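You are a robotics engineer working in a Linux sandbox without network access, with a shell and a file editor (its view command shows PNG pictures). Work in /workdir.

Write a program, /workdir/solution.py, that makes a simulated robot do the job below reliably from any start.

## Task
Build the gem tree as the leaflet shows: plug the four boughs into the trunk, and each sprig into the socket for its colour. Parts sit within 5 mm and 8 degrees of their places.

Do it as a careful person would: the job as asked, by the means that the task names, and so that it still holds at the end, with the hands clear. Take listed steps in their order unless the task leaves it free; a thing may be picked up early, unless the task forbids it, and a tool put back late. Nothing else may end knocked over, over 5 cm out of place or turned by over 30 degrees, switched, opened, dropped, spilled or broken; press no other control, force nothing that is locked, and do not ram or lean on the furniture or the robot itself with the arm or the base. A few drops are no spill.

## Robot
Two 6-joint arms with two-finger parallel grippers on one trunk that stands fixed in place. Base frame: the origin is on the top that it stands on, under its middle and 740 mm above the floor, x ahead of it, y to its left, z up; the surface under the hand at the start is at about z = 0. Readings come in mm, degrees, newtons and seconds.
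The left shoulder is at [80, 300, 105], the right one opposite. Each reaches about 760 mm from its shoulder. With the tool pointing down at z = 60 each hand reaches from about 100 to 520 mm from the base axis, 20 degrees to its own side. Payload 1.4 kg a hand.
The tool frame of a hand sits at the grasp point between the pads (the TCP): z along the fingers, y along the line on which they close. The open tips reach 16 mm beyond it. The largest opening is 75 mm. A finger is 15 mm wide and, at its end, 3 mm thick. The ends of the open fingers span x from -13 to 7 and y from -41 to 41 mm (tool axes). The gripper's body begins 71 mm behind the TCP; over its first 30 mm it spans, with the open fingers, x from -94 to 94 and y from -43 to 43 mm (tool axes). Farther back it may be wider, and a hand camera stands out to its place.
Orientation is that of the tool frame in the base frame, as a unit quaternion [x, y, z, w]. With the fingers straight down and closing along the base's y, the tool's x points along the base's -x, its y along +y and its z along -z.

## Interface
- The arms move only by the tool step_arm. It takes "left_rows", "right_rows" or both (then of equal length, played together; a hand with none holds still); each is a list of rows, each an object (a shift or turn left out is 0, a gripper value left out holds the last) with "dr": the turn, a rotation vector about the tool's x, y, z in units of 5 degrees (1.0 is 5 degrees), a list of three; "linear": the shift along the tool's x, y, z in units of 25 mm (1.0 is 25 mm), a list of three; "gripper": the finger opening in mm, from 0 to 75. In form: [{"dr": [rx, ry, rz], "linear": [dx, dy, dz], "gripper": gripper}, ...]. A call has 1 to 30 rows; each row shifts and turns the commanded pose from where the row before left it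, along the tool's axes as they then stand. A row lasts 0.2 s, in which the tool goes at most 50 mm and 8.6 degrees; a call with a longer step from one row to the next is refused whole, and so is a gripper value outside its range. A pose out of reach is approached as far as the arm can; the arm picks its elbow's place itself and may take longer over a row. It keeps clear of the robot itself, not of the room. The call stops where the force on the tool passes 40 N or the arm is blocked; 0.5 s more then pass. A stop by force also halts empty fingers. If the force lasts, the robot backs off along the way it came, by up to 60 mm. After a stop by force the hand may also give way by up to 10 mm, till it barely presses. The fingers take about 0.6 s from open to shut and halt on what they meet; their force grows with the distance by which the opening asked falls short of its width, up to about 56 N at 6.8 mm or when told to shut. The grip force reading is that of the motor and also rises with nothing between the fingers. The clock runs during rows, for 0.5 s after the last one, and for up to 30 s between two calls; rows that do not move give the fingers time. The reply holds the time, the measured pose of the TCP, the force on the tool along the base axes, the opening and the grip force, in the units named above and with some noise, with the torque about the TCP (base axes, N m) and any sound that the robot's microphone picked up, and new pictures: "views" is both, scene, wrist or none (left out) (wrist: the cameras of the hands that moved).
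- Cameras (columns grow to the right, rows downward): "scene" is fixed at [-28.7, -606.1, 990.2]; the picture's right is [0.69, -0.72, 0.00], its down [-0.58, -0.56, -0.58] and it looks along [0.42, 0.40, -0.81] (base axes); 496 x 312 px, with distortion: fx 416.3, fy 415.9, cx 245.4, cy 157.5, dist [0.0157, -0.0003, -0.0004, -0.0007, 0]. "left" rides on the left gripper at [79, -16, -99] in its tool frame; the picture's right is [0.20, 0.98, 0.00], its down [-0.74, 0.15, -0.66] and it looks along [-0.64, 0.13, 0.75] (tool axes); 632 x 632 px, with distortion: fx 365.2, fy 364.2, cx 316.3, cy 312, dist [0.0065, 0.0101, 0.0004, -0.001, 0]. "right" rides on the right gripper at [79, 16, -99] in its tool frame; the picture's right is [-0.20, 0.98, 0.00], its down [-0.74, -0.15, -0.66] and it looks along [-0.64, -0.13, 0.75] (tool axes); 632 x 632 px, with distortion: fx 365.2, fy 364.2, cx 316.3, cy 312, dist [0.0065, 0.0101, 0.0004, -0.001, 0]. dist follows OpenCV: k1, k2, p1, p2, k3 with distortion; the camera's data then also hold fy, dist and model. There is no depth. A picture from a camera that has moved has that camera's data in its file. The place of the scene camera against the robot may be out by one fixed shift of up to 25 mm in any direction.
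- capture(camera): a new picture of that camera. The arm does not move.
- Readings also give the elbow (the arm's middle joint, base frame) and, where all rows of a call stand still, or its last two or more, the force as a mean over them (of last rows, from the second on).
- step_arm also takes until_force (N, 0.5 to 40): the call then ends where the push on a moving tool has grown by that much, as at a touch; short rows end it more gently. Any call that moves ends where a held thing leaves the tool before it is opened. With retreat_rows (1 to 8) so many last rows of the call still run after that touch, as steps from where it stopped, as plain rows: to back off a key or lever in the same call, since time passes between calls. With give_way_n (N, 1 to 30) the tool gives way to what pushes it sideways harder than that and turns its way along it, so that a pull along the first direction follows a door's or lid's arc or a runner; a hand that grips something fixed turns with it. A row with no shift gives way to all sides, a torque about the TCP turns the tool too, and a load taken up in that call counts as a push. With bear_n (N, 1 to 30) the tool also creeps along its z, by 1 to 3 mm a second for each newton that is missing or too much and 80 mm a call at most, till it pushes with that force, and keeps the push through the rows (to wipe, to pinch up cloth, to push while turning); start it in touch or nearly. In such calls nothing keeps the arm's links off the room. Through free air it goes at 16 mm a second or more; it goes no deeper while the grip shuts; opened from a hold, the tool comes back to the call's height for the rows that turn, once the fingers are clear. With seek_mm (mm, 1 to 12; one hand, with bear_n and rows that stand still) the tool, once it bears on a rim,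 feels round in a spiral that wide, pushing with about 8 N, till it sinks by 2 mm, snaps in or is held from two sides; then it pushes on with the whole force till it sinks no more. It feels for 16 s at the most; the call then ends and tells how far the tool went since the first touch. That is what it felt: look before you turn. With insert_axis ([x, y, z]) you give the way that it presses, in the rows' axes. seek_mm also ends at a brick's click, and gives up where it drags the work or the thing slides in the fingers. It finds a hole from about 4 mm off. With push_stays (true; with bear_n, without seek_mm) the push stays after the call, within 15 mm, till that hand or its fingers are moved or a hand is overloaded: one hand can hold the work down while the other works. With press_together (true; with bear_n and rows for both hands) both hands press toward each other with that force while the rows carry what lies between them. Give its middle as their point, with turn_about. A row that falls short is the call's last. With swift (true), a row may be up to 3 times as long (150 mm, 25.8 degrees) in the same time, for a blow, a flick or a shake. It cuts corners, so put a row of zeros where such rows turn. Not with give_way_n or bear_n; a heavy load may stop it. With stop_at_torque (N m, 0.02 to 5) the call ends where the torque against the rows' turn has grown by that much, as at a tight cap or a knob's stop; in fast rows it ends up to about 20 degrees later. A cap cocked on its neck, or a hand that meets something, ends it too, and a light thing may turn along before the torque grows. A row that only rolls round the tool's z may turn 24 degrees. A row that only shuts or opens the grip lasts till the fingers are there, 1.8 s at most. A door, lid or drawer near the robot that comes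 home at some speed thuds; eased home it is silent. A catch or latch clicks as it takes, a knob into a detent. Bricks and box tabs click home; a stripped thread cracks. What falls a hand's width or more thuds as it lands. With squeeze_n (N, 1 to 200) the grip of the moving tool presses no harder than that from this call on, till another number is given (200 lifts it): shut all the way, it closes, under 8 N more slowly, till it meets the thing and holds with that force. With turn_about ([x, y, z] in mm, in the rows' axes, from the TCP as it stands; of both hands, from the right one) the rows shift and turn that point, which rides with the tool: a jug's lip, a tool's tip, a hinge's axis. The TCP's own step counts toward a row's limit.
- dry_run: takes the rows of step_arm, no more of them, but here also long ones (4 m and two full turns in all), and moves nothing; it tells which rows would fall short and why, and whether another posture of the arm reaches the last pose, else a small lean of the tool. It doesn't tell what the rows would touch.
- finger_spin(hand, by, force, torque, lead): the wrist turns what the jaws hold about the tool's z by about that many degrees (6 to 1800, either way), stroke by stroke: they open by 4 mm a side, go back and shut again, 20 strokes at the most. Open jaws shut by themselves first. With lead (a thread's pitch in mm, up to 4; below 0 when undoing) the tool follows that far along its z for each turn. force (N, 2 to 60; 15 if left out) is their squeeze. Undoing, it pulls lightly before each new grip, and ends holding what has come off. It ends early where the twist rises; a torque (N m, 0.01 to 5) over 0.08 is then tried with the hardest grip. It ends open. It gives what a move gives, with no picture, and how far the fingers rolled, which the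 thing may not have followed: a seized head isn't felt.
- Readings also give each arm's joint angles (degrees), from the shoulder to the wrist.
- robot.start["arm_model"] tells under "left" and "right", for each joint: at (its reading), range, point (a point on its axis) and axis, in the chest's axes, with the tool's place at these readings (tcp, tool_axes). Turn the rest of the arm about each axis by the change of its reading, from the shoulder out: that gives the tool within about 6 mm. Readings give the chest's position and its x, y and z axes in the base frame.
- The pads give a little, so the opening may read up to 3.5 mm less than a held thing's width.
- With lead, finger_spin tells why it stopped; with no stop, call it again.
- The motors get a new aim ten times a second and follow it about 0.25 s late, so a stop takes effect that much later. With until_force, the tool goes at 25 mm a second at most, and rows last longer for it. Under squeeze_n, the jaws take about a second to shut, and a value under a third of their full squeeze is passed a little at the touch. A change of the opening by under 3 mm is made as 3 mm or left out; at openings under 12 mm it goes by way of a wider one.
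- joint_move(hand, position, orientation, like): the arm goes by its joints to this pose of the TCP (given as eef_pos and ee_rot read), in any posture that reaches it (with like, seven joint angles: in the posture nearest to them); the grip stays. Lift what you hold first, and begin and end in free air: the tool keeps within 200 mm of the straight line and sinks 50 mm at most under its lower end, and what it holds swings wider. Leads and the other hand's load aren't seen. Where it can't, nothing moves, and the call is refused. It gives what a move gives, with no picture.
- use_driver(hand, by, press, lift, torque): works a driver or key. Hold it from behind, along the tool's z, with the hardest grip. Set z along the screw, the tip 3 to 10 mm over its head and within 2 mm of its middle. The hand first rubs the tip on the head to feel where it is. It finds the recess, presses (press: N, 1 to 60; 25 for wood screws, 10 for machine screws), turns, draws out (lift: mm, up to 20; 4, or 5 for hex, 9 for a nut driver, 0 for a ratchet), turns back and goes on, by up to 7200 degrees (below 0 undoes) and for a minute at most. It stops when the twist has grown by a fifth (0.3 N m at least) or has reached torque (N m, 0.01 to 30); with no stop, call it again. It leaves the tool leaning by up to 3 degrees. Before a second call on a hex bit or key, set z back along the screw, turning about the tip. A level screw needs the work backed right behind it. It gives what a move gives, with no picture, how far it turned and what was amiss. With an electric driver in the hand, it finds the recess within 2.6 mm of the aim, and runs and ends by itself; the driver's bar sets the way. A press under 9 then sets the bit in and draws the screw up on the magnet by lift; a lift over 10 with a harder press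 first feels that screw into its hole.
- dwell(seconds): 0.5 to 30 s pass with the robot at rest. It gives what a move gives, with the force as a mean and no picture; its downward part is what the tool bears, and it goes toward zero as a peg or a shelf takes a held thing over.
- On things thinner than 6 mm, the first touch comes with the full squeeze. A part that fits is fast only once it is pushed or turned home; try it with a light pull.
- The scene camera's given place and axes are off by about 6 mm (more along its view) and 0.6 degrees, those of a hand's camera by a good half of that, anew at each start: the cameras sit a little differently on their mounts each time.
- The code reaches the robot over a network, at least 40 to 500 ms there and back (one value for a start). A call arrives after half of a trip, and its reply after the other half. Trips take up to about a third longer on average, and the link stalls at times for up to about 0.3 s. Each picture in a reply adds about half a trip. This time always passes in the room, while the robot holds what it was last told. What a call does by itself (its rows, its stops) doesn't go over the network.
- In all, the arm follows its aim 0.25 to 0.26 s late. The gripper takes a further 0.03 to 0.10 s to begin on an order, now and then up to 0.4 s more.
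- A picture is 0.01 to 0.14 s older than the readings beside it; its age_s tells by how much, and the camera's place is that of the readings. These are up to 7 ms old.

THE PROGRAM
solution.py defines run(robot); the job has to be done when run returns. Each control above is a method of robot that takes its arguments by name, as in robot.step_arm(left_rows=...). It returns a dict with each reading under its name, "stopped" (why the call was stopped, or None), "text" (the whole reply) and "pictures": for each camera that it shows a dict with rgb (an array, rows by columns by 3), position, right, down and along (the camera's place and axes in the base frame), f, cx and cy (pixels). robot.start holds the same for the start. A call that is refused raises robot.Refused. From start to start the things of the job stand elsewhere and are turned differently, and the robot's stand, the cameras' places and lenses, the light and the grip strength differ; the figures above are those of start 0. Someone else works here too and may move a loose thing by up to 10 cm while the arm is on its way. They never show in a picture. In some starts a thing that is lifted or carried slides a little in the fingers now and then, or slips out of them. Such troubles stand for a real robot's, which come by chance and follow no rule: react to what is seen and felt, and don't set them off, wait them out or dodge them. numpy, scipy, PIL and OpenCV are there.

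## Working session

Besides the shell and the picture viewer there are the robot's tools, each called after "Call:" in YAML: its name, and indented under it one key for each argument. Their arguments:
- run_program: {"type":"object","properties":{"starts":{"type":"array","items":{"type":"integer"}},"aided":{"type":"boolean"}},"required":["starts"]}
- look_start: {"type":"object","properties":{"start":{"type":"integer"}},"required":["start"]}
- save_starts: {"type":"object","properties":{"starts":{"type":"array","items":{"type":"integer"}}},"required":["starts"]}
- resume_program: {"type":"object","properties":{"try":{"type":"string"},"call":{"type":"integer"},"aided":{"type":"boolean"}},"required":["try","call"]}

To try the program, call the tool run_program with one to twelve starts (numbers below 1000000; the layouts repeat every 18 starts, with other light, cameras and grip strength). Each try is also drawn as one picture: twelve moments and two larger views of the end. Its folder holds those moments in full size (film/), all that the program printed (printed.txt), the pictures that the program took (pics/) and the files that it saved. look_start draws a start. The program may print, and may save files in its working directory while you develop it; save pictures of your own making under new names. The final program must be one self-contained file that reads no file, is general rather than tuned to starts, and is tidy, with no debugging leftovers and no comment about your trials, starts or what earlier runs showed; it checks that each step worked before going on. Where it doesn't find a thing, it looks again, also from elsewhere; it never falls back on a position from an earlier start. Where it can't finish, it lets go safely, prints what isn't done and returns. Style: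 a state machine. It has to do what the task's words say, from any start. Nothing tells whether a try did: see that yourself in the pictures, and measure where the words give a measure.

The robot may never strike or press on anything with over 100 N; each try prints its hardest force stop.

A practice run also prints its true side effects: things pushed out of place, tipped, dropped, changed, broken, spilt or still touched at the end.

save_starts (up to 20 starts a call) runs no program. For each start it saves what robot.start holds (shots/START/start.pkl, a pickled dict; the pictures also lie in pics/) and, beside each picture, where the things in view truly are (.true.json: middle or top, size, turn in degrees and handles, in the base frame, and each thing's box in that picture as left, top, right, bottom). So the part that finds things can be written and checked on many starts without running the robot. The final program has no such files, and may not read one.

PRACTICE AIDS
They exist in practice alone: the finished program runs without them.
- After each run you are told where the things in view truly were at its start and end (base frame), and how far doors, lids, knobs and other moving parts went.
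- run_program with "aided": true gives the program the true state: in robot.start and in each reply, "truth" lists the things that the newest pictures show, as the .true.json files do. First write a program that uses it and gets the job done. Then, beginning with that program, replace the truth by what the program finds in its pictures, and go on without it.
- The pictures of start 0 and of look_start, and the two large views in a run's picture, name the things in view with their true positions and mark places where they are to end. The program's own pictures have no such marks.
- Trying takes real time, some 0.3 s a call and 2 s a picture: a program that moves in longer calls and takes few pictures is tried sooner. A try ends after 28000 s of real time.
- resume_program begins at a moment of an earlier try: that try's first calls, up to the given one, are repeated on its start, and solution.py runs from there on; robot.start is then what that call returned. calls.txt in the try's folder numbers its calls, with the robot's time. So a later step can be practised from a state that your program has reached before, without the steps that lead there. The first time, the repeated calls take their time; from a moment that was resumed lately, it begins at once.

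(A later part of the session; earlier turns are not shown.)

```bash
cd /workdir; cat src/d_world.py
```

```text
# ---------------------------------------------------------------- what is known, and how surely

class Belief:
    """The state and covariance of one Kalman filter that all frames share."""

    def __init__(self):
        self.state, self.cov = np.zeros(0), np.zeros((0, 0))

    def add(self, sigmas):
        slot = slice(len(self.state), len(self.state) + len(sigmas))
        self.state, self.cov = np.pad(self.state, (0, len(sigmas))), np.pad(self.cov, (0, len(sigmas)))
        self.reset(slot, sigmas)
        return slot

    def reset(self, slot, sigmas):
        self.state[slot] = self.cov[slot] = self.cov[:, slot] = 0
        self.cov[slot, slot] = np.diag(np.square(sigmas))

    def save(self):
        return self.state.copy(), self.cov.copy()

    def restore(self, saved):
        self.state, self.cov = saved[0].copy(), saved[1].copy()

    def measure(self, slopes, miss, sigma):
        """Takes in that a quantity, with these slopes over the state, is truly larger by a miss."""
        spread = self.cov @ slopes
        gain = spread / (slopes @ spread + sigma ** 2)
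        self.state, self.cov = self.state + gain * miss, self.cov - np.outer(gain, spread)

    def informed(self, cov, information):
        """The covariance after a measurement."""
        cov = np.linalg.solve(np.eye(len(cov)) + cov @ information, cov)
        return (cov + cov.T) / 2


class Frame:
    """An uncertain pose that rides on a parent frame."""

    def __init__(self, belief, parent=None, anchor=np.eye(4), sigmas=np.zeros(6)):
        self.belief, self.parent, self.anchor = belief, parent, anchor
        self.slot = belief.add(sigmas)

    def base(self):
        return self.parent.pose() @ self.anchor if self.parent else self.anchor

    def pose(self):
        return self.base() @ to_pose(self.belief.state[self.slot])

    def own_moves(self):
        base = self.base()
        return twists(base[:3, :3], carry(base, [self.belief.state[self.slot][:3]])[0])

    def moves(self):
        """The frame's twist for a change of each number of the state."""
        moves = self.parent.moves() if self.parent else np.zeros((6, len(self.belief.state)))
        moves[:, self.slot] = self.own_moves()
        return moves

    def put(self, parent, anchor, sigmas):
        """Forgets the pose and starts anew."""
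        self.parent, self.anchor = parent, anchor
        self.belief.reset(self.slot, sigmas)

    def attach(self, parent):
        """Lets the frame ride on another parent from where it is now."""
        belief, pose, relative = self.belief, self.pose(), self.moves() - parent.moves()
        self.parent, self.anchor = parent, inv(parent.pose()) @ pose
        belief.state[self.slot] = 0
        change = np.eye(len(belief.state))
        change[self.slot] = inv(self.own_moves()) @ relative
        belief.cov = change @ belief.cov @ change.T

    def loosen(self, sigmas, about=None):
        """Allows for a shift and a turn in the axes of a pose, by default its own."""
        about = self.pose() if about is None else about
        spread = inv(self.own_moves()) @ twists(about[:3, :3], about[:3, 3]) * sigmas
        self.belief.cov[self.slot, self.slot] += spread @ spread.T

    def point_moves(self, point, other):
        """How a point of this frame moves against another frame for a change of each number of the state."""
        return (inv(twists(np.eye(3), carry(self.pose(), [point])[0])) @ (self.moves() - other.moves()))[:3]

    def known(self):
        return True

    def rides_on(self, other):
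        return self is other or (self.parent is not None and self.parent.rides_on(other))


class Thing(Frame):
    """A frame with a shape.  While its place is unknown it has no parent, and its pose is a guess."""

    def __init__(self, belief, name, shape, kind=None):
        super().__init__(belief)
        self.name, self.shape, self.kind, self.sort = name, shape, kind, kind
        self.beads, self.plugged, self.home, self.searched = beads(shape), False, None, []

    def middle(self):
        """About where its weight acts, in its own frame."""
        return np.average(self.beads[:, :3], 0, self.beads[:, 3] ** 2)

    def known(self):
        return self.parent is not None and self.parent.known()

    def forget(self, guess=None):
        self.put(None, self.pose() if guess is None else guess, np.zeros(6))
        self.plugged = False

    def drawn(self):
        """Its pose and the pieces that show: a peg in its hole doesn't."""
        return self.pose(), self.shape[self.plugged:]

    def strewn(self, spots):
        """Random poses in which it touches the table, with its middle over these spots."""
        heading, cosine, spin = RNG.uniform([0, -1, 0], [360, 1, 360], (2000, 3)).T
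        poses = turn(Z, heading) @ turn(X, np.degrees(np.arccos(cosine))) @ turn(Z, spin) @ shift(*-self.middle())
        turned = carry_beads(poses, self.beads)
        poses = shift(z=(turned[..., 3] - turned[..., Z]).max(1)) @ poses
        return shift(*spots.T) @ RNG.choice(poses, len(spots))


class Seat:
    """A socket or cup with the sort of part that the leaflet shows in it, a board's hole, or a place on the table."""

    def __init__(self, holder, place, sort=None):
        self.holder, self.place, self.sort = holder, place, sort
        self.part, self.failures, self.onward = None, 0, 0

    def pose(self):
        return self.holder.pose() @ self.place

    def offset(self, part):
        return inv(self.pose()) @ part.pose()


class Hand(Thing):
    """The tool frame.  Each joint is truly off its reading by an offset, a give under gravity,
    a play that depends on the way it last turned, and a rest that drifts as the arm moves."""

    ERROR_GUESS = np.concatenate([np.zeros(6), [0, 0.05, 0.05, 0.3, 1, 0], [-0.15] + [-0.03] * 5, np.zeros(6)])
    DRIFT = np.array([0.07, 0.06, 0.07, 0.1, 0.1, 0.1])
    ERROR_SIGMAS = np.concatenate([[1, 1.2, 1.2, 2, 2, 2], [0, 0.08, 0.08, 0.4, 0.7, 0], [0.1] * 6, DRIFT])

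    def __init__(self, belief, name, stand):
        super().__init__(belief, name, [])
        self.errors = belief.add(self.ERROR_SIGMAS)
        self.drift = slice(self.errors.stop - 6, self.errors.stop)
        self.foot = Frame(belief, stand, shift(60, -300 * SIDE[name]), [1, 1, 1, 0.1, 0.1, 0])
        self.camera = Frame(belief, self, CAMERA[name], [2.5, 2.5, 2.5, 0.5, 0.5, 0.5])
        self.eye, self.reading, self.mishaps = Eye(), None, []

    def known(self):
        return True

    def read(self, reading):
        """Takes joint angles, the ways that the joints last turned, and the opening."""
        if self.reading is not None:
            belief, drift = self.belief, self.drift
            kept = np.exp(-norm(reading.joints - self.reading.joints) / 25)
            belief.state[drift] *= kept
            belief.cov[drift] *= kept
            belief.cov[:, drift] *= kept
            belief.cov[drift, drift] += np.diag(self.DRIFT ** 2) * (1 - kept ** 2)
        self.reading, self.shape = reading, hand_shape(reading.opening)
        self.effects = self.error_effects(reading.joints, reading.ways)

    def unsettle(self, sigma):
        """Allows for the joints being farther off than they mostly are."""
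        self.belief.cov[self.drift, self.drift] += sigma ** 2 * np.eye(6)

    def error_effects(self, joints, ways):
        torques = gravity_torques(self.name, joint_frames(self.name, joints))
        return np.hstack([np.eye(6), np.diag(torques), np.diag(ways), np.eye(6)])

    def joint_errors(self, effects):
        return effects @ (self.ERROR_GUESS + self.belief.state[self.errors])

    def joints(self):
        return self.reading.joints + self.joint_errors(self.effects)

    def limits(self):
        return np.array([JOINT_LOW, JOINT_HIGH]) + self.joint_errors(self.effects)

    def joint_room(self, joints):
        """Degrees left to the nearest joint limit."""
        low, high = self.limits()
        return np.nan_to_num(np.minimum(joints - low, high - joints).min(-1), nan=-99)

    def joints_for(self, poses):
        return solve_joints(self.name, inv(self.stand()) @ poses)

    def stand(self):
        """Takes poses from the arm's ideal kinematics to the base frame."""
        return self.foot.pose() @ inv(self.foot.anchor)

    def pose(self):
        return self.stand() @ tool_pose(self.name, self.joints())

    def moves(self):
        moves, frames = self.foot.moves(), self.stand() @ joint_frames(self.name, self.joints())
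        moves[:, self.errors] = joint_twists(self.name, frames) @ self.effects
        return moves


class Agreement(dict):
    """For each thing, how much of its outline is due in a picture and how much of that is there."""

    def due(self, things):
        return sum(self[thing][0] for thing in things if thing in self)

    def share(self, things):
        return sum(self[thing][1] for thing in things if thing in self) / (self.due(things) + 1)


class Matcher:
    """Fits the belief to one picture."""

    def __init__(self, view, things):
        self.view, self.hand, self.belief = view, view.hand, view.hand.belief
        self.things = [thing for thing in things if thing.known()] + [view.hand]

    def draw(self):
        self.hand.read(self.view.reading)
        self.camera = self.hand.camera.pose()
        self.sketch = Sketch(self.view, self.camera, [thing.drawn() for thing in self.things])
        return self.sketch

    def chosen(self, things):
        """Which outline points belong to these things."""
        return np.isin(self.sketch.owner, [k for k, thing in enumerate(self.things) if thing in things])

    def family(self, head):
        return [thing for thing in self.things if thing is head or (thing.rides_on(head) and head is not self.hand)]

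    def relative_moves(self, thing):
        return thing.moves() - self.hand.camera.moves()

    def fit(self, things):
        """Updates the belief from the outlines of these things; tells how unlikely the change was."""
        belief, (start, cov) = self.belief, self.belief.save()
        self.draw()
        rough_cov = cov
        for thing in things:
            rough_cov = self.seek(thing, [other for other in self.family(thing) if other in things], rough_cov)
        for reach in (7, 4, 3):
            information, pull = self.edge_pull(things, reach)
            pull += information @ (belief.state - start)
            belief.cov = belief.informed(cov, information)
            belief.state = start + belief.cov @ pull
            self.draw()
        change = belief.state - start
        return np.sqrt(max(change @ (pull - information @ change), 0))

    def seek(self, thing, family, cov):
        """Where a thing's place in the picture is unsure, tries many poses on blurred maps and takes the best."""
        sketch, view = self.sketch, self.view
        mine = np.flatnonzero(self.chosen(family))
        if len(mine) < 25:
            return cov
        mine = RNG.permutation(mine)[:300]
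        pose = thing.pose()
        to_world = twists(pose[:3, :3], pose[:3, 3])
        moves = inv(to_world) @ self.relative_moves(thing)
        prior = moves @ cov @ moves.T + 1e-4 * np.eye(6)
        shifts = sketch.pixel_moves(self.camera)[mine] @ to_world
        gram = np.einsum("nij,nik->jk", shifts, shifts) / len(mine)
        spread = np.sqrt(np.trace(gram @ prior))
        if spread < 2 or (spread > 25 and len(mine) < 60):
            return cov
        to_camera = inv(self.camera) @ pose
        points, normals = carry(inv(to_camera), sketch.points[mine]), sketch.normals[mine]
        material, scale = sketch.material[mine], sketch.scale[mine]
        sigmas = sketch.sigmas[sketch.piece[mine]] * scale
        tries = RNG.multivariate_normal(np.zeros(6), prior * 1.5, int(np.clip(150 * spread, 600, 4000)))
        for blur in [b for b in (8, 8, 8, 4, 4, 2, 2) if b < spread]:
            pixels = view.project(carry(to_camera @ to_pose(tries), points))
            inset = np.where(material <= COPPER, np.minimum(blur, 3 * scale), blur)
            contrast = (view.material(material, pixels - inset[:, None] * normals, blur)
                        - view.material(material, pixels + 1.5 * blur * normals, blur)) * view.inside(pixels)
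            weights = np.where(material <= COPPER, 1.5, 1) / (1 + (sigmas / blur) ** 2 / 4)
            merit = contrast @ weights * min(0.5, 100 / weights.sum()) - 0.5 * np.sum(tries @ inv(prior) * tries, 1)
            best = tries[np.argsort(-merit)[:30]]
            jitter = RNG.multivariate_normal(np.zeros(6), inv(3 * inv(prior) + gram / (0.5 * blur) ** 2), 570)
            tries = np.vstack([best, np.tile(best, (19, 1)) + jitter])
        self.belief.state += cov @ moves.T @ inv(prior) @ best[0]
        self.draw()
        return self.belief.informed(cov, moves.T @ gram @ moves)

    def edge_pull(self, things, reach):
        """The information in the edges found near the outlines, and their pull on the state."""
        sketch, size = self.sketch, len(self.belief.state)
        offsets, found = sketch.find_edges(reach)
        found &= self.chosen(things)
        slopes = np.einsum("ni,nij->nj", sketch.normals, sketch.pixel_moves(self.camera))
        truth = sketch.sigmas[sketch.piece] * sketch.scale
        sigmas = np.sqrt(truth ** 2 + 0.5 ** 2 + (0.4 * (reach - 3)) ** 2)
        weights = 1 / (sigmas ** 2 + (offsets / 1.5) ** 2)
        rows = np.column_stack([slopes, offsets, sketch.normals, np.ones(len(offsets))])
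        sums = np.zeros((len(self.things), 7, 7))
        for number in np.unique(sketch.piece[found]):
            mine = found & (sketch.piece == number)
            gram = rows[mine].T @ (weights[mine, None] * rows[mine])
            shared = gram[7:, 7:] + np.eye(3) / (np.array([0.15, 0.15, 0.3]) ** 2 + truth[mine].mean() ** 2 / 2)
            sums[sketch.owners[number]] += gram[:7, :7] - gram[:7, 7:] @ np.linalg.solve(shared, gram[7:, :7])
        information, pull = np.zeros((size, size)), np.zeros(size)
        for thing, gram in zip(self.things, sums):
            if gram.any():
                moves = self.relative_moves(thing)
                information += moves.T @ gram[:6, :6] @ moves
                pull += moves.T @ gram[:6, 6]
        return information, pull

    def agreement(self):
        sketch = self.sketch
        offsets, found = sketch.find_edges(4)
        truth = sketch.sigmas[sketch.piece]
        hits = found & (abs(offsets) < 1.3 + 1.5 * truth * sketch.scale)
        due, seen = (np.bincount(sketch.owner, w, len(self.things)) for w in (sketch.weights, sketch.weights * hits))
        return Agreement(zip(self.things, np.column_stack([due, seen])))


class World:
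    """All things of the job, and the ways to find them and to follow them."""

    GEM_COUNTS = (4, 2, 4, 2, 1)
    NUDGED, MOVED = [4, 4, 0, 0, 0, 1.5], [40, 40, 0, 0, 0, 8]
    RISEN, FALLEN = [1, 1, 6, 4, 4, 4], [4, 4, 4, 8, 8, 8]
    BOUGH_PLAY, SPRIG_PLAY = [0.3, 0.3, 0.2, 1, 0.7, 1.5], [0.3, 0.3, 0.2, 1, 1, 0]

    def __init__(self):
        belief = self.belief = Belief()
        self.table = Frame(belief)
        stand = Frame(belief, anchor=shift(z=-2) @ turn(Y, -0.7), sigmas=[0, 0, 4, 0.8, 0.8, 0])
        self.hands = {name: Hand(belief, name, stand) for name in SIDE}
        self.trunk = Thing(belief, "trunk", trunk_shape())
        self.bough_board = Thing(belief, "board of boughs", board_shape(0))
        self.sprig_board = Thing(belief, "board of sprigs", board_shape(1))
        self.bases = [self.trunk, self.bough_board, self.sprig_board]
        self.boughs, self.sprigs = [], []
        for hole, kind, heading in zip(BOUGH_HOLES, ["long", "short"] * 2, [-90, 90] * 2):
            self.boughs.append(Thing(belief, f"{kind} bough", bough_shape(kind), kind))
            self.plug(self.boughs[-1], Seat(self.bough_board, shift(*hole, BOARD_TOP[0]) @ turn(Z, heading)))
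        for hole in SPRIG_HOLES:
            self.sprigs.append(Thing(belief, "sprig", sprig_shape(ANY_GEM), "sprig"))
            self.plug(self.sprigs[-1], Seat(self.sprig_board, shift(*hole, BOARD_TOP[1])))
        self.parts = self.boughs + self.sprigs
        self.things = self.bases + self.parts
        self.clutter = self.bare_spots = None
        self.colour_votes = np.zeros((len(self.sprigs), len(GEMS)))

    def plug(self, part, seat):
        sag, play = (0, self.SPRIG_PLAY) if part.kind == "sprig" else (BOUGH_SAG[part.kind], self.BOUGH_PLAY)
        part.put(seat.holder, seat.place @ turn(Y, sag), play)
        part.plugged, part.home = True, seat

    def family(self, head):
        return [thing for thing in self.things if thing.rides_on(head)]

    def observe(self, view, doubts=None):
        """Fits all things to a picture, and tells the agreement.  A thing that disagrees is given the leeways named
        in doubts, one after the other, and fitted again; if that doesn't help it is left out and told as missing."""
        belief, matcher = self.belief, Matcher(view, self.things)
        doubts = {**{base: [(self.NUDGED,), (self.MOVED,)] for base in self.bases}, **(doubts or {})}
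        matcher.draw()
        sizes = {thing: matcher.chosen(matcher.family(thing)).sum() for thing in matcher.things}
        things = sorted(matcher.things, key=lambda thing: (thing is not view.hand, -sizes[thing]))
        prior, missing = belief.save(), []
        surprise, agreement = matcher.fit(things), matcher.agreement()
        for thing, leeway in [(thing, leeway) for thing in things for leeway in doubts.get(thing, [])]:
            family = [other for other in matcher.family(thing) if other in things]
            share = agreement.share(family)
            if agreement.due(family) < 25 or (share > (0.6 if thing in self.bases else 0.85) and surprise < 5):
                continue
            fitted = belief.save()
            belief.restore(prior)
            thing.loosen(*leeway)
            view.hand.unsettle(0.3 * (thing in self.bases))
            loosened = belief.save()
            new_surprise, new = matcher.fit(things), matcher.agreement()
            gain = new.share(family) - share + 0.02 * max(surprise - max(new_surprise, 3), 0)
            gone = share < 0.35 and (agreement.due([thing]) < 25 or agreement.share([thing]) < 0.5)
            if new.share(family) > 0.55 and new.due(family) > 0.5 * agreement.due(family) and gain > 0.12:
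                prior, surprise, agreement = loosened, new_surprise, new
            elif gone and leeway is doubts[thing][-1]:
                missing.append(thing)
                things = [other for other in things if other not in family]
                belief.restore(prior)
                surprise, agreement = matcher.fit(things), matcher.agreement()
            else:
                belief.restore(fitted)
        agreement.view, agreement.gems = view, self.gems_seen(matcher)
        faded = [sprig for sprig, (due, *colours) in agreement.gems.items() if due > 1000 and max(colours) < 0.15 * due]
        agreement.missing = missing + faded
        return agreement

    def learn_colours(self, gems):
        """Shares out the colours of the kit among the sprigs by all that was seen of them."""
        self.colour_votes += [gems.get(sprig, np.zeros(6))[1:] for sprig in self.sprigs]
        shares = self.colour_votes / (self.colour_votes.sum(1, keepdims=True) + 50)
        kit = np.repeat(list(GEMS), self.GEM_COUNTS)
        for sprig, k in zip(self.sprigs, linear_sum_assignment(-shares[:, kit - GREEN])[1]):
            sprig.sort, sprig.name, sprig.shape[-1].material = kit[k], f"{GEMS[kit[k]]} sprig", kit[k]

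    def gems_seen(self, matcher):
        """For each sprig, the pixels due to its ball and how many of them show each colour."""
        sketch = matcher.draw()
        owners = np.where(sketch.materials >= GREEN, sketch.owners + 1, 0)[sketch.ids].ravel()
        layers = [None] + [matcher.view.maps[gem].ravel() / 255 for gem in GEMS]
        counts = np.array([np.bincount(owners, layer, len(matcher.things) + 1)[1:] for layer in layers]).T
        return {thing: count for thing, count in zip(matcher.things, counts) if thing.kind == "sprig"}

    def probes(self, thing):
        """Points of a thing and of the table round it, with the materials that they should show."""
        points, materials = [], []
        for member in self.family(thing):
            local = inv(thing.pose()) @ member.pose()
            for part in member.shape[member.plugged:]:
                spots = beads([part])[:, :3]
                if part.ground and part.material != HOLE:
                    rim = part.points[RNG.integers(len(part.points), size=60)]
                    top = np.ones(30) * part.points[:, Z].max()
                    spots = np.column_stack([rim[:30, :2] * RNG.uniform(0.4, 0.9, (30, 1)), top])
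                    points += list((rim[30:] * [1, 1, 0]) * (1 + 30 / norm(rim[30:, :2], axis=1, keepdims=True)))
                    materials += [TABLE] * 30
                points += list(carry(local, spots))
                materials += [part.material] * len(spots)
        chosen = RNG.permutation(len(points))
        chosen = np.concatenate([chosen[np.array(materials)[chosen] == m][:20] for m in set(materials)])
        return np.array(points)[chosen], np.array(materials)[chosen]

    def likely_poses(self, thing, views, poses, sigmas, blur):
        """Tries the poses of an unknown thing against the pictures' colours, and gives the best few that differ."""
        sights = []
        for view in views:
            sketch = Matcher(view, self.things).draw()
            free = (sketch.grounds | (sketch.owners < 0))[sketch.ids].astype(np.uint8)
            free = cv2.erode(free, np.ones((9, 9)))
            maps = np.array([cv2.GaussianBlur(m * free, (0, 0), blur) for m in view.maps])
            sights.append((view, inv(view.hand.camera.pose()), free, maps))
        points, materials = self.probes(thing)
        groups = np.array([(materials == m) / np.sum(materials == m) for m in set(materials)]).T

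        def merit(poses):
            if len(poses) > 2000:
                return np.concatenate([merit(half) for half in np.array_split(poses, 2)])
            total, count = np.zeros((2, len(poses), len(points)))
            for view, to_camera, free, maps in sights:
                near = view.inside(view.project((to_camera @ poses)[:, :3, 3]), -200)
                pixels = view.project(carry(to_camera @ poses[near], points))
                cells = np.clip(pixels, 0, view.size - 1).astype(int)
                valid = view.inside(pixels) * free[cells[..., 1], cells[..., 0]]
                total[near] += valid * np.sqrt(maps[materials, cells[..., 1], cells[..., 0]] / 255)
                count[near] += valid
            buried = thing in self.parts and self.clutter(carry(poses, [thing.middle()])[:, 0]) < 10
            return np.log((total + 0.03) / (count + 0.3) @ groups + 0.02).sum(1) - 10 * buried

        for step in (10, 7, 5, 3, 2):
            poses = np.repeat(poses[np.argsort(-merit(poses))[:200]], 10, 0)
            middles = shift(*carry(poses, [points.mean(0)])[:, 0].T)
            jitter = to_pose(RNG.normal(0, np.multiply(sigmas, step / sigmas[0]), (len(poses), 6)))
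            poses = middles @ jitter @ inv(middles) @ poses
        poses, best = poses[np.argsort(-merit(poses))], []
        while len(poses) and len(best) < 4:
            best.append(poses[0])
            poses = poses[norm(carry(poses, points) - carry(poses[0], points), axis=2).mean(1) > 25]
        return best

    def try_poses(self, thing, views, poses, sigmas):
        """Fits a thing to these pictures from each pose, and leaves it where its outline is best seen, if anywhere."""
        before, best_merit = self.belief.save(), 0
        best = None, thing.anchor, before
        for pose in poses:
            self.belief.restore(before)
            thing.put(self.table, pose, sigmas)
            family, matchers = self.family(thing), [Matcher(view, self.things) for view in views]
            matchers.sort(key=lambda matcher: -matcher.draw().weights[matcher.chosen(family)].sum())
            merit = -10
            for matcher in matchers[:3]:
                matcher.fit([matcher.hand] + family)
                agreement = matcher.agreement()
                merit += agreement.due(family) * (agreement.share(family) - 0.55)
                for sprig, (due, *colours) in self.gems_seen(matcher).items():
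                    if sprig in family and sprig.sort in GEMS:
                        merit += 30 * (colours[sprig.sort - GREEN] - 0.3 * due) / (due + 500)
            if merit > best_merit:
                best, best_merit = (self.table, pose, self.belief.save()), merit
        thing.parent, thing.anchor, belief = best
        self.belief.restore(belief)

    def try_both_ways(self, base, views):
        """A board with its parts looks much the same when it is turned half round."""
        self.try_poses(base, views, base.pose() @ turn(Z, [0, 0, 180, 180]), [7, 7, 0, 0, 0, 2])

    def find_base(self, base, views):
        spots = grid(*(range(low, high, 25) for low, high in zip(*TABLE_CORNERS)), range(0, 360, 20))
        for other in self.bases:
            if other.known():
                spots = spots[norm(spots[:, :2] - other.pose()[:2, 3], axis=1) > 120]
        x, y, heading = spots.T
        sigmas, unfitted = [15, 15, 0, 0, 0, 8], self.belief.save()
        self.try_poses(base, views, self.likely_poses(base, views, shift(x, y) @ turn(Z, heading), sigmas, 5), sigmas)
        if base.known():
            base.forget()
            self.belief.restore(unfitted)
            self.try_both_ways(base, views)

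    def fallen_poses(self, part, low, high):
        """Random poses of a part that lies on the table, or on a board or the stone."""
        spots, heights = RNG.uniform([*low, 0], [*high, 0], (100000, 3)), RNG.choice([0, BOARD_TOP.mean()], 100000)
        raised = np.any([ground_gaps(base, spots) < 30 for base in self.bases if base.known()], 0)
        return shift(z=raised * heights) @ part.strewn(spots[:, :2])

    def find_part(self, part, views):
        """Looks for a part round where it is guessed to lie."""
        spot = carry(part.pose(), [part.middle()])[0, :2]
        poses = self.likely_poses(part, views, self.fallen_poses(part, spot - 130, spot + 130), self.FALLEN, 3)
        self.try_poses(part, views, poses, self.FALLEN)

    def guess_part(self, part, views):
        """Makes a new guess at where a part lies, on the stretches of the table that haven't been searched closely."""
        poses = self.fallen_poses(part, *TABLE_CORNERS)
        fresh = cdist(poses[:, :2, 3], part.searched).min(1) > 90
        part.forget(self.likely_poses(part, views, poses[fresh], self.FALLEN, 5)[0])
```

```bash
cd /workdir; cat src/e_plan.py; cat src/f_arm.py
```

```text
# ---------------------------------------------------------------- room to move

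class Field:
    """A grid that tells how far a point is from what is solid."""

    def __init__(self, low, high, step):
        self.low, self.step = np.array(low), step
        self.cells = np.moveaxis(np.mgrid[tuple(slice(a, b, step) for a, b in zip(low, high))], 0, -1).astype(np.int16)

    def fill(self, solid):
        self.distances = ndimage.distance_transform_edt(~solid, self.step)
        return self

    def __call__(self, points):
        inside = np.clip(points, self.low, self.cells[-1, -1, -1])
        indices = np.moveaxis((inside - self.low) / self.step, -1, 0)
        return np.hypot(ndimage.map_coordinates(self.distances, indices, order=1), norm(points - inside, axis=-1))


def finger_field():
    """One finger of the shut hand, with its share of the gripper's body."""
    field = Field((-146, -40, -160), (58, 80, 66), 2)
    solid = np.zeros(field.cells.shape[:3], bool)
    for points in [part.points for part in hand_shape(0)[:8:2]] + [box((-88, -50, -110), (3, 26, -67))]:
        solid |= np.all([field.cells @ face[:3] + face[3] < 0.6 for face in ConvexHull(points).equations], 0)
    return field.fill(solid)


FINGER_FIELD = finger_field()
BODY_BEADS = np.vstack([grid((-68, -18), (-24, 24), [-88], [25]), [-44, 0, -128, 36],
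                        [85, 17, -107, 20], np.linspace([0, 3, -136, 9], [64, 14, -116, 8], 5)])  # with the camera
LINK_BEADS = {1: np.linspace([0, 0, 0, 45], [0, 0, 264, 38], 7), 2: np.linspace([-55, 0, 20, 36], [-60, 0, 245, 34], 6),
              3: np.array([[-45, 0, 37, 30], [-58, 0, 74, 34], [0, 0, 74, 35]])}
FOOT_BEADS = np.array([[0, 0, 10, 58], [0, 0, 55, 50]])
FINGER_BEADS = np.array([[0, 0, 4, 14], [-8, 0, -18, 30], [-32, 0, -48, 48]])
NO_LOAD = np.zeros((0, 4))
LOOKOUT = np.array([0.0, -27, 99, 80, 90, 0])
HIGH_LOOKOUT = np.array([0.0, -25, 80, 84, 90, 0])
PARKED = np.array([-45.0, -38, 92, 79, 90, 0])
LEANS = to_pose([[0, 0, 0, x, y, 0] for x, y in ((0, 0), (2, 0), (-2, 0), (0, 2), (0, -2))])
MAST_BEADS = np.array([[-20, 0, 20, 85]] + [[-20, 0, z, 45] for z in range(80, 640, 40)])


def finger_gaps(points, opening):
    """How far points, given in tool axes, are from the fingers."""
    return FINGER_FIELD(np.stack([points[..., X], abs(points[..., Y]) - opening / 2, points[..., Z]], -1))


def ground_gaps(thing, points):
    """How far points are from a board, or from the oval stone under the trunk."""
    local = abs(carry(inv(thing.pose()), points))
    beyond = local - thing.shape[0].points.max(0)
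    if thing.name == "trunk":
        beyond[..., :2] = local[..., :2] * (1 - 1 / (norm(local[..., :2] / STONE[:2], axis=-1, keepdims=True) + 1e-6))
    return norm(np.maximum(beyond, 0), axis=-1) + np.minimum(beyond.max(-1), 0)


def arm_beads(hand, joints):
    """The tool's poses, and spheres for the hand and wrist, for the forearm, and for the upper arm and its foot."""
    frames = hand.stand() @ np.array(joint_frames(hand.name, joints))
    body = carry_beads(frames[-1], BODY_BEADS * [1, SIDE[hand.name], 1, 1])
    upper, fore, wrist = (carry_beads(frames[k], rows) for k, rows in LINK_BEADS.items())
    foot = carry_beads(shift(z=-105) @ frames[0], FOOT_BEADS)
    return frames[-1], np.concatenate([body, wrist], -2), fore, np.concatenate([upper, foot], -2)


def robot_pieces(hand, other):
    """What of the robot may hide things from a hand's camera, in the base frame."""
    tool, *links = arm_beads(other, other.joints())
    balls = spheres(np.vstack([MAST_BEADS, *links, *arm_beads(hand, hand.joints())[2:]]))
    return [piece(points, OTHER, None) for points in [*balls] + [carry(tool, part.points) for part in other.shape]]


def map_clutter(world, views):
    """Where the pictures show neither bare table nor the job's things, something else stands.  It is taken
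    to be as tall as the pictures allow, up to a height that grows with the distance from its rim."""
    field = Field((-150, -1000, 0), (900, 800, 380), 12)
    cells, ground = field.cells, field.cells[:, :, 0]
    clear, covered = np.zeros(cells.shape[:3], bool), np.zeros(ground.shape[:2], bool)
    posts = [(MAST_BEADS[0, :3], 110)] + [(hand.foot.pose()[:3, 3], 85) for hand in world.hands.values()]
    for view in views:
        matcher = Matcher(view, world.things)
        known = cv2.dilate(matcher.draw().ids, np.ones((17, 17))) > 0
        patches = ndimage.label(cv2.blur(view.maps[TABLE], (5, 5)) > 100)[0]
        bare = (np.bincount(patches.ravel()) > 1500)[patches] & (patches > 0)
        points = carry(inv(matcher.camera), cells)
        pixels = view.project(points)
        seen = view.inside(pixels) & (points[..., Z] > 50)
        clear |= seen & view.at(bare, pixels)
        unexplained = seen[:, :, 0] & ~view.at(bare | known, pixels[:, :, 0]) & (points[:, :, 0, Z] < 700)
        for share in np.linspace(0, 0.5, 11):
            on_ray = ground + share * (matcher.camera[:3, 3] - ground)
            for post, radius in posts:
                unexplained &= norm((on_ray - post)[..., :2], axis=-1) > radius
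        covered |= unexplained
    free = clear[:, :, 0].copy()
    for base in world.bases:
        if base.known():
            free |= ground_gaps(base, ground) < 25
    covered = ndimage.binary_opening(covered & ~free, np.ones((3, 3)))
    to_free, to_covered = (ndimage.distance_transform_edt(~mask, field.step) for mask in (free, covered))
    heights = np.where(to_covered < np.minimum(to_free, 80), np.minimum(60 + 1.8 * to_free, 300), -1)
    world.clutter = field.fill((cells[..., Z] <= heights[..., None]) & ~np.logical_or.accumulate(clear, 2))
    inland = ndimage.distance_transform_edt(free)
    world.bare_spots = ground[inland >= np.percentile(inland[free], 55), :2]


class Room:
    """What one arm has to keep clear of, as things stand.
    For a plan to handle a part, that part is left out and the other arm is taken to be parked."""

    def __init__(self, world, hand, part=None):
        self.world, self.hand = world, hand
        things = [thing for thing in world.things if thing.known() and thing is not part and not thing.rides_on(hand)]
        self.grounds = [thing for thing in things if thing in world.bases]
        self.beads = np.vstack([carry_beads(thing.pose(), thing.beads) for thing in things] + [MAST_BEADS])
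        for other in world.hands.values():
            if other is not hand:
                self.reserve(other, PARKED if part else other.joints())

    def reserve(self, other, joints, load=NO_LOAD):
        """Keeps room for the other arm at these joint angles."""
        tool, *links = arm_beads(other, joints)
        self.beads = np.vstack([self.beads, *links, carry_beads(tool, np.vstack([FINGER_BEADS, load]))])

    def clearance(self, joints, opening, load=NO_LOAD):
        """For each row of joint angles, the least gap round the arm, its fingers and its load (beads in tool axes)."""
        tools, body, fore, upper = arm_beads(self.hand, joints)
        corners = np.vstack([part.points[4 * (k > 1):] for k, part in enumerate(hand_shape(opening)[:8])])
        small = carry_beads(tools, np.vstack([load, np.pad(corners, ((0, 0), (0, 1)))]))
        head = np.concatenate([body, small], 1)
        own = norm(head[:, :, None, :3] - upper[:, None, :, :3], axis=-1) - head[:, :, None, 3] - upper[:, None, :, 3]
        moving = np.concatenate([fore, head], 1)
        centres = moving[..., :3]
        to_grounds = [ground_gaps(ground, centres) for ground in self.grounds]
        gaps = np.min([centres[..., Z], self.world.clutter(centres)] + to_grounds, 0)
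        solid = moving[0, :, 3] > 0
        to_beads = (cdist(centres[:, solid].reshape(-1, 3), self.beads[:, :3]) - self.beads[:, 3]).min(1)
        gaps[:, solid] = np.minimum(gaps[:, solid], to_beads.reshape(len(joints), -1))
        near = self.beads[cdist(self.beads[:, :3], tools[:, :3, 3]).min(1) - self.beads[:, 3] < 170]
        to_fingers = finger_gaps(carry(inv(tools), near[:, :3]), opening) - near[:, 3]
        return np.min([(gaps - moving[..., 3]).min(1), 2 * (own.min((1, 2)) - 6), to_fingers.min(1, initial=99)], 0)

    def gap_round(self, part, seat):
        """How much room a part would have in a seat."""
        own = carry_beads(seat.pose(), part.beads)
        gaps = [(cdist(own[:, :3], self.beads[:, :3]) - self.beads[:, 3]).min(1), self.world.clutter(own[:, :3])]
        gaps += [ground_gaps(ground, own[:, :3]) for ground in self.grounds if ground is not seat.holder]
        return np.min(gaps - own[:, 3])

    def sight(self, tools, opening, points, extra=NO_LOAD, slack=0):
        """For each tool pose, the share of these points that its camera would see, with some slack past things."""
        cameras = tools @ CAMERA[self.hand.name]
        eyes, blockers = cameras[:, None, :3, 3], np.vstack([self.beads, extra])
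        rays = points - eyes
        lengths = norm(rays, axis=-1, keepdims=True)
        rays /= lengths
        offsets = blockers[:, :3] - eyes
        along = np.clip(rays @ offsets.swapaxes(1, 2), 0, lengths - 10)
        apart = np.sum(offsets ** 2, -1)[:, None] - 2 * along * (rays @ offsets.swapaxes(1, 2)) + along ** 2
        hidden = (apart < (0.85 * blockers[:, 3] + np.clip((lengths - along - 15) / 6, 0, slack)) ** 2).any(-1)
        for share in np.linspace(0.3, 1, 24):
            hidden |= finger_gaps(carry(inv(tools), eyes + share * lengths * rays), opening) < 1.2
        return np.mean(~hidden & (angle_between(rays, cameras[:, None, :3, Z]) < 38), 1)

    def within_limits(self, joints):
        return np.clip(joints, *(self.hand.limits() + [[1.5], [-1.5]]))

    def raised(self, joints, lifts):
        """Joint angles that hold the tool higher, drawing it back or tilting it where the arm can't follow."""
        poses, higher = shift(z=lifts) @ tool_pose(self.hand.name, joints), joints
        heading = np.radians(joints[..., 0] * SIDE[self.hand.name])
        for back in (90, 40, 15, 6, 0):
            nearer = solve_joints(self.hand.name, shift(-back * np.cos(heading), -back * np.sin(heading)) @ poses)
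            higher = np.where(nearer[..., [ELBOW]] > self.hand.limits()[0, ELBOW] + 1, nearer, higher)
        return self.within_limits(higher)

    def overlook(self, pose, lift, opening, load, points):
        """Joint angles for a lift above a pose, drawn back as far as it takes to keep some points in sight."""
        backs = np.array([0, 0.3, 0.6, 0.9])
        x, y = -lift * np.outer((pose @ CAMERA[self.hand.name])[:2, Z], backs)
        joints = self.hand.joints_for(shift(x, y) @ pose)
        joints = self.raised(np.where(np.isnan(joints).any(1, keepdims=True), joints[0], joints), lift)
        seen = self.sight(self.hand.stand() @ tool_pose(self.hand.name, joints), opening, points)
        return joints[np.argmax(seen - 0.1 * backs + np.minimum(self.clearance(joints, opening, load), 25) / 10)]

    def reachable(self, poses, lift):
        return self.hand.joint_room(self.hand.joints_for(np.array([poses, shift(z=lift) @ poses]))).min(0)

    def costs(self, poses, lift, opening, least_gap=0):
        """For each pose, the cost of going straight up from it by a lift; infinite if that can't be done.
        Dear are narrow gaps, joints near their limits, a long reach, and poses in which something went wrong."""
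        room, costs = self.reachable(poses, lift), np.full(len(poses), np.inf)
        good = np.flatnonzero(room > 1)
        if len(good):
            poses = poses[good]
            joints = self.hand.joints_for(shift(z=[0, lift / 2, lift])[:, None] @ poses)
            gaps = np.array([self.clearance(rows, opening) for rows in [*joints, self.raised(joints[-1], 25)]]).min(0)
            strain = 3 * np.exp(-room[good] / 4) + 0.5 * np.sum(((joints[0, :, 4:] - [90, 0]) / [45, 100]) ** 2, 1)
            strain += (norm(poses[:, :2, 3] - self.hand.foot.anchor[:2, 3], axis=1) / 450) ** 4
            strain += 2 * np.sum(self.reachable(poses @ LEANS[1:, None], lift) < 1, 0)
            for mishap in self.hand.mishaps:
                apart = to_vector(inv(mishap) @ poses) / [60, 60, 60, 20, 20, 20]
                strain += 3 * np.exp(-np.sum(apart ** 2, 1))
            costs[good] = np.where(gaps > least_gap, 10 * np.exp(-gaps / 4) + np.exp(-gaps / 20) + strain, np.inf)
        return costs

    def route(self, goal, opening, load):
        """Joint angles to go through to a goal, or None.  The gap kept grows with the distance from both ends."""
        ends = np.array([self.hand.joints(), goal])
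        end_gaps, end_places = self.clearance(ends, opening, load), tool_pose(self.hand.name, ends)[:, :3, 3]

        def passable(joints, margin):
            away = cdist(tool_pose(self.hand.name, joints)[:, :3, 3], end_places)
            needed = np.minimum((end_gaps - 2 + margin / 150 * away).min(1), margin)
            return self.clearance(joints, opening, load) >= needed

        for margin, scatter in ((25, 10), (15, 20), (10, 30), (6, 15)):
            ladders = np.array([self.raised(end, np.array([20, 45, 80, 120, 170, 230])) for end in ends])
            shares, rungs = RNG.uniform(0, 1, (70, 1)), RNG.integers(6, size=(2, 70))
            between = shares * ladders[0, rungs[0]] + (1 - shares) * ladders[1, rungs[1]]
            nodes = np.vstack([*ladders, self.within_limits(between + RNG.normal(0, scatter, (70, 6)))])
            nodes = np.vstack([ends, nodes[passable(nodes, margin)]])
            scaled = nodes * [6, 6, 5, 3, 3, 2]
            lengths, checked = cdist(scaled, scaled) + 20, set()
            for _ in range(150):
                distances, following = dijkstra(lengths, indices=1, return_predecessors=True)
                if np.isinf(distances[0]):
                    break
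                path = [0]
                while path[-1] != 1:
                    path.append(following[path[-1]])
                for a, b in set(zip(path, path[1:])) - checked:
                    if not passable(np.linspace(nodes[a], nodes[b], 2 + int(lengths[a, b] / 10)), margin).all():
                        lengths[a, b] = lengths[b, a] = np.inf
                        break
                    checked.add((a, b))
                else:
                    return nodes[path[1:]]
        return None


# ---------------------------------------------------------------- grips

def sprig_grips(height, pitches, leans, backs=(0,)):
    """Tool poses in a sprig's frame, at this height of it, with the cost of each."""
    pitch, lean, back = grid(pitches, leans, backs).T
    grips = shift(z=height) @ turn(X, lean) @ turn(Y, 180 - pitch) @ shift(z=-back)
    return grips, ((pitch - 25) / 25) ** 2 + abs(lean) / 4 + back / 2


def bough_grips(kind):
    """Tool poses in a bough's frame, on one of its cups, with the cost of each.
    Dear is a peg far from the line on which the fingers close, since the bough pivots easily about that line."""
    heading, pitch = grid(range(0, 360, 6), range(-24, 81, 6)).T
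    round_cup = shift(z=-9) @ turn(Z, heading) @ turn(Y, 180 - pitch) @ shift(x=1, z=-2)
    grips, own = (shift(*bough_cups(kind).T)[:, None] @ round_cup).reshape(-1, 4, 4), beads(bough_shape(kind))
    points = carry(inv(grips), own[:, :3])
    jutting = abs(points[..., Y]) + own[:, 3] > CUP[0] + 1
    gaps = np.min([np.where(jutting, finger_gaps(points, opening) - own[:, 3], 99) for opening in (10, 18, 26)], (0, 2))
    levers = np.cross(grips[:, :3, 3], grips[:, :3, Y])[:, Z]
    costs = norm(grips[:, :2, 3], axis=1) / 70 + (levers / 50) ** 2 + 5 * np.exp(-gaps / 2)
    return grips[gaps > 1.5], costs[gaps > 1.5]


def handling(grips, spins, **sizes):
    return SimpleNamespace(grips=grips[0], costs=grips[1], spins=turn(Z, np.array(spins)), **sizes)


SPRIG_SIZES = dict(spins=range(0, 360, 10), peg=16, weight=0.25)
BALL_SIZES = dict(SPRIG_SIZES, approach=53, width=40, release=47, firm=35)
PEG_SIZES = dict(SPRIG_SIZES, approach=22, width=6.5, release=16, firm=25)
BOUGH_SIZES = dict(spins=[0], peg=20, approach=25, width=10, release=19, firm=45)
HANDLING = {"sprig": handling(sprig_grips(BALL[2], range(12, 85, 6), (-12, 0, 12)), **BALL_SIZES),
            "long": handling(bough_grips("long"), weight=0.7, **BOUGH_SIZES),
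            "short": handling(bough_grips("short"), weight=0.55, **BOUGH_SIZES)}
# Ways to move a fallen sprig that can't be plugged in from where it lies.
BY_BALL = handling(sprig_grips(BALL[2], range(20, 171, 15), range(-24, 25, 12), (0, 8)), **BALL_SIZES)
BY_PEG = handling(sprig_grips(-8, range(60, 151, 15), (-8, 0, 8), (0, 6)), **PEG_SIZES)
LIGHT_SQUEEZE = 12
MOUTH = np.array([(0, 0, z) for z in (-12, -5, 1, 4, 10, 17)])  # what is to be seen at a seat, in its frame
STAND_OFF = 8


def place_costs(room, part, way, seat, grips, least_gap=0):
    """The tool poses, for each grip and spin, that put a part in a seat, and their costs."""
    poses = (seat @ way.spins @ grips[:, None]).reshape(-1, 4, 4)
    costs = room.costs(poses, way.peg + STAND_OFF, way.release, least_gap)
    good, above = np.isfinite(costs), shift(z=way.peg + 3)
    if good.any():
        tools, load = above @ poses[good], carry_beads(above @ seat, part.beads)
        seen = room.sight(tools, way.width, carry(seat, MOUTH), load)
        steep = angle_between((tools @ CAMERA[room.hand.name])[:, :3, 3] - seat[:3, 3], seat[:3, Z])
        costs[good] += 8 * (1 - seen) ** 2 + 2 * (1 - seen) + ((steep - 42) / 30) ** 2
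    return poses.reshape(len(grips), -1, 4, 4), costs.reshape(len(grips), -1)


def pick_costs(room, part, way, grips, least_gap=0):
    """The tool poses, for each grip and spin, that take a part where it is, and their costs."""
    poses = part.pose() @ way.spins @ grips[:, None]
    costs = room.costs(poses.reshape(-1, 4, 4), way.peg + STAND_OFF, way.approach, least_gap)
    return poses, costs.reshape(len(grips), -1)


def cheapest_pick(hand, part, way, seat, poses, costs):
    grip = inv(part.pose()) @ poses.reshape(-1, 4, 4)[costs.argmin()]
    return SimpleNamespace(cost=costs.min(), hand=hand, part=part, way=way, seat=seat, grip=grip)


def plan_picks(world, hand, parts, seats):
    """For each seat and part that this hand can bring together, the cheapest grip."""
    way, room = HANDLING[parts[0].kind], Room(world, hand, parts[0])

    def in_reach(poses):
        tools = np.array(poses)[:, None, None] @ way.spins @ way.grips[:, None]
        return (room.reachable(tools, way.peg + STAND_OFF) > 1).any((0, 2))

    usable = np.flatnonzero(in_reach([seat.pose() for seat in seats]) & in_reach([part.pose() for part in parts]))
    if not len(usable):
        return
    grips = way.grips[usable]
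    picks = [pick_costs(Room(world, hand, part), part, way, grips) for part in parts]
    for seat in seats:
        costs = way.costs[usable] + place_costs(room, parts[0], way, seat.pose(), grips)[1].min(1)
        for part, (poses, pick) in zip(parts, picks):
            yield cheapest_pick(hand, part, way, seat, poses, pick + costs[:, None])


def plan_salvage(world, hand, part, seat):
    """Grips on a fallen part, whether or not they serve to put it in its seat."""
    for way in [BY_BALL, BY_PEG] if part.kind == "sprig" else [HANDLING[part.kind]]:
        poses, costs = pick_costs(Room(world, hand, part), part, way, way.grips, -4)
        yield cheapest_pick(hand, part, way, seat, poses, costs + way.costs[:, None] / 2)


def plan_look(room, points, opening, distance, earlier):
    """The cost and joint angles of the best look at these points from about this far, unlike the earlier ones.
    What lies low is best seen from above."""
    hand, middle = room.hand, points.mean(0)
    heading, pitch, spread = RNG.uniform(0, [360, 60, 1], (1500, 3)).T
    far = distance * (0.85 + 1.8 * spread ** 2)
    sighted = carry(CAMERA[hand.name], far[:, None] * [0, -0.34, 0.94])
    tools = shift(*middle) @ turn(Z, heading) @ turn(Y, 180 - pitch) @ shift(*-sighted.T)
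    joints = hand.joints_for(tools)
    good = hand.joint_room(joints) > 5
    if not good.any():
        return np.inf, None
    tools, joints = tools[good], joints[good]
    seen = 0.7 * room.sight(tools, opening, points) + 0.3 * room.sight(tools, opening, points, slack=7)
    costs = 10 * (1 - seen) + 2 * far[good] / distance + norm(joints - hand.joints(), axis=1) / 200
    to_eyes = (tools @ CAMERA[hand.name])[:, :3, 3] - middle
    costs += np.exp(-middle[Z] / 50) * (angle_between(to_eyes, [0, 0, 1]) / 30) ** 2
    for eye in earlier:
        costs += 4 * np.exp(-angle_between(to_eyes, eye - middle) / 30)
    costs[room.clearance(joints, opening) < 35] = np.inf
    return costs.min(), joints[costs.argmin()]


# ---------------------------------------------------------------- driving a soft arm

class Setback(Exception):
    """A step did not work out."""


class Arm:
    """Leads the tool along paths of true joint angles, allowing for sag, friction and play."""

    FRICTION = np.array([0.25, 0.5, 0.4, 0.45, 0.4, 0.35])
    SOFTNESS = np.array([0.72, 0.72, 0.72, 5.7, 5.7, 5.7])  # degrees for each N m
    LEAST_TURN = np.array([0.08, 0.08, 0.08, 0.15, 0.15, 0.3])

    def __init__(self, robot, hand):
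        self.robot, self.hand, self.name = robot, hand, hand.name
        self.aim = np.delete(robot.start["arm_model"][self.name]["at"], 2)
        self.joints, self.ways, self.grip = self.aim.copy(), np.zeros(6), 75.0
        self.lag = Belief()
        self.rests = self.lag.add([0.25] * 6)
        self.lag.add([0.05] * 3 + [0.15] * 9)
        self.slip = self.lag.add(np.zeros(6))  # the twist by which the robot's own aim is off ours
        self.weight, self.weight_at = 0.0, np.zeros(3)
        self.take(robot.start)

    def take(self, reply):
        """Reads the joints, sharpened by the finer reading of the tool's place."""
        joints = np.delete(reply[f"{self.name}_joint angles"], 2)
        slopes = point_slopes(self.name, joints)
        finer = reply[f"{self.name}_eef_pos"] - tool_pose(self.name, joints)[:3, 3]
        joints += slopes.T @ np.linalg.solve(slopes @ slopes.T + 4 * np.eye(3), finer)
        self.ways = np.clip(self.ways + (joints - self.joints) / 0.16, -1, 1)
        self.joints, self.opening, self.reply = joints, reply[f"{self.name}_opening"], reply
        self.hand.read(SimpleNamespace(joints=joints, ways=self.ways, opening=self.opening))

    def lag_terms(self, joints, ways):
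        """A joint trails its aim by a rest, by a share of its load and by its friction."""
        torques = gravity_torques(self.name, joint_frames(self.name, joints))
        return np.hstack([np.eye(6), np.diag(torques), np.diag(ways), np.zeros((6, 6))])

    def bend(self, joints, point, force):
        """How far the aim must lead the joints for a point of the tool to push with a force."""
        return self.SOFTNESS * np.degrees(point_slopes(self.name, joints, point).T @ force) / 1000

    def lead(self, joints, ways):
        carrying = self.bend(joints, self.weight_at, [0, 0, self.weight])
        return self.lag_terms(joints, ways) @ self.lag.state + self.FRICTION * ways + carrying

    def learn_lag(self, ways, travel):
        lag, before = self.lag, self.lag.state.copy()
        terms, misses = self.lag_terms(self.joints, ways), self.aim - self.joints - self.lead(self.joints, ways)
        terms[:, self.slip] = -inv(joint_twists(self.name, joint_frames(self.name, self.joints)))
        lag.cov[self.rests, self.rests] += np.diag(0.025 ** 2 + 0.08 ** 2 * np.minimum(travel / 30, 1))
        for k in np.flatnonzero(ways):
            lag.measure(terms[k], misses[k] - terms[k] @ (lag.state - before), 0.18)
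        self.aim = self.aim - terms[:, self.slip] @ lag.state[self.slip]
        lag.state[self.slip] = 0

    def lose_aim(self):
        """After a move that ended early the robot aims at about where the tool is."""
        self.aim = self.joints.copy()
        spread = twists(np.eye(3), tool_pose(self.name, self.joints)[:3, 3]) * [4, 4, 4, 0.7, 0.7, 0.7]
        self.lag.cov[self.slip, self.slip] += spread @ spread.T

    def aim_for(self, true_joints, ways):
        """The aim that brings the joints there; a joint whose way is 0 is left at ease where it is."""
        errors = self.hand.joint_errors(self.hand.error_effects(true_joints, ways))
        joints = np.where(ways, true_joints - errors, self.joints)
        return joints + self.lead(joints, ways)

    def rows(self, aims):
        poses = tool_pose(self.name, np.vstack([self.aim, aims]))
        return [{"linear": (step[:3] / 25).tolist(), "dr": (step[3:] / 5).tolist(), "gripper": float(self.grip)}
                for step in to_vector(inv(poses[:-1]) @ poses[1:])]

    def pressing(self):
        return norm(self.reply[f"{self.name}_force"]) > 8

    def send(self, aims, look=False, **options):
        aims = [*np.linspace(self.aim, aims[0], 2 + int(abs(aims[0] - self.aim).max() / 2))[1:-1], *aims]
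        for first in range(0, len(aims), 30):
            part = aims[first:first + 30]
            if look and first + 30 >= len(aims):
                options["views"] = "wrist"
            try:
                self.take(self.robot.step_arm(**{f"{self.name}_rows": self.rows(part)}, **options))
            except self.robot.Refused as refusal:
                raise Setback(f"a move of the {self.name} arm was refused: {refusal}") from None
            self.aim = part[-1]
            if self.reply["stopped"] or "short by" in self.reply["text"]:
                self.lose_aim()
                raise Setback(f"the {self.name} arm stopped: {self.reply['stopped'] or 'out of reach'}")

    def follow(self, corners, pace=30.0, touching=False):
        """Goes through these true joint angles at up to pace mm a row, easing into the last."""
        corners = np.vstack([self.hand.joints(), corners])
        legs = [np.linspace(a, b, 2 + int(abs(b - a).max()))[1:] for a, b in zip(corners, corners[1:])]
        path = np.vstack([corners[:1]] + legs)
        poses = tool_pose(self.name, path)
        steps = to_vector(inv(poses[:-1]) @ poses[1:])
        lengths = np.max([norm(steps[:, :3], axis=1), 5.5 * norm(steps[:, 3:], axis=1),
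                          4 * abs(np.diff(path, axis=0)).max(1)], 0)
        along = np.concatenate([[0], np.cumsum(lengths + 1e-6)])
        left = [0.0]
        while left[-1] < along[-1]:
            left.append(left[-1] + min(pace, 2 + left[-1], 4 + 0.6 * (along[-1] - left[-1])))
        marks = along[-1] * (1 - np.array(left[::-1]) / left[-1])
        stops = np.column_stack([np.interp(marks, along, column) for column in path.T])
        ways, last, aims = np.zeros(6), stops[0], []
        for stop in stops[1:]:
            turning = abs(stop - last) > self.LEAST_TURN
            ways, last = np.where(turning, np.sign(stop - last), ways), np.where(turning, stop, last)
            aims.append(self.aim_for(stop, ways))
        self.send(aims)
        if not touching and not self.pressing():
            self.learn_lag(ways, np.ptp(path, axis=0))

    def slide(self, goal, pace=15.0, touching=False):
        """Goes straight to a pose."""
        start = self.hand.pose()
        step = to_vector(inv(start) @ goal)
        shares = np.linspace(0, 1, 2 + int(norm(step[:3]) / 8))[1:, None]
        corners = self.hand.joints_for(start @ to_pose(step * shares))
        if self.hand.joint_room(corners).min() < -1:
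            raise Setback(f"the {self.name} arm can't go straight on")
        self.follow(corners, pace, touching)

    def miss(self, goal, point=(0, 0, 0)):
        """How far a point of the tool is from where the goal would have it."""
        return (carry(goal, [point]) - carry(self.hand.pose(), [point]))[0]

    def settle(self, goal, point=(0, 0, 0), within=1.1):
        """Goes to a pose and corrects till a point of the tool is near enough, or something is in the way."""
        for _ in range(6):
            askew = norm(to_vector(inv(goal) @ self.hand.pose())[3:])
            if self.pressing() or (norm(self.miss(goal, point) * [1, 1, 0.5]) < within and askew < 1):
                return
            self.slide(goal)

    def stir(self, point, push=2.5, sideways=1.5):
        """Presses a point of the tool down, leaning to all sides in turn, so that it slips down a chamfer."""
        joints = self.hand.joints()
        down = self.hand.joints_for(shift(z=-1) @ self.hand.pose()) - joints
        sinking = self.aim_for(joints, np.sign(down) * (abs(down) > 0.02))
        forces = [[sideways * np.cos(a), sideways * np.sin(a), -push] for a in np.radians(np.arange(0, 541, 45))]
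        self.send([sinking + self.bend(joints, point, force) for force in forces + [[0, 0, -push]]])

    def set_grip(self, opening, squeeze=200):
        self.grip = opening
        self.send([self.aim] * (7 if opening == 0 else 4), squeeze_n=squeeze)

    def picture(self):
        self.send([self.aim] * 2, look=True)
        return self.reply["pictures"][self.name]
```

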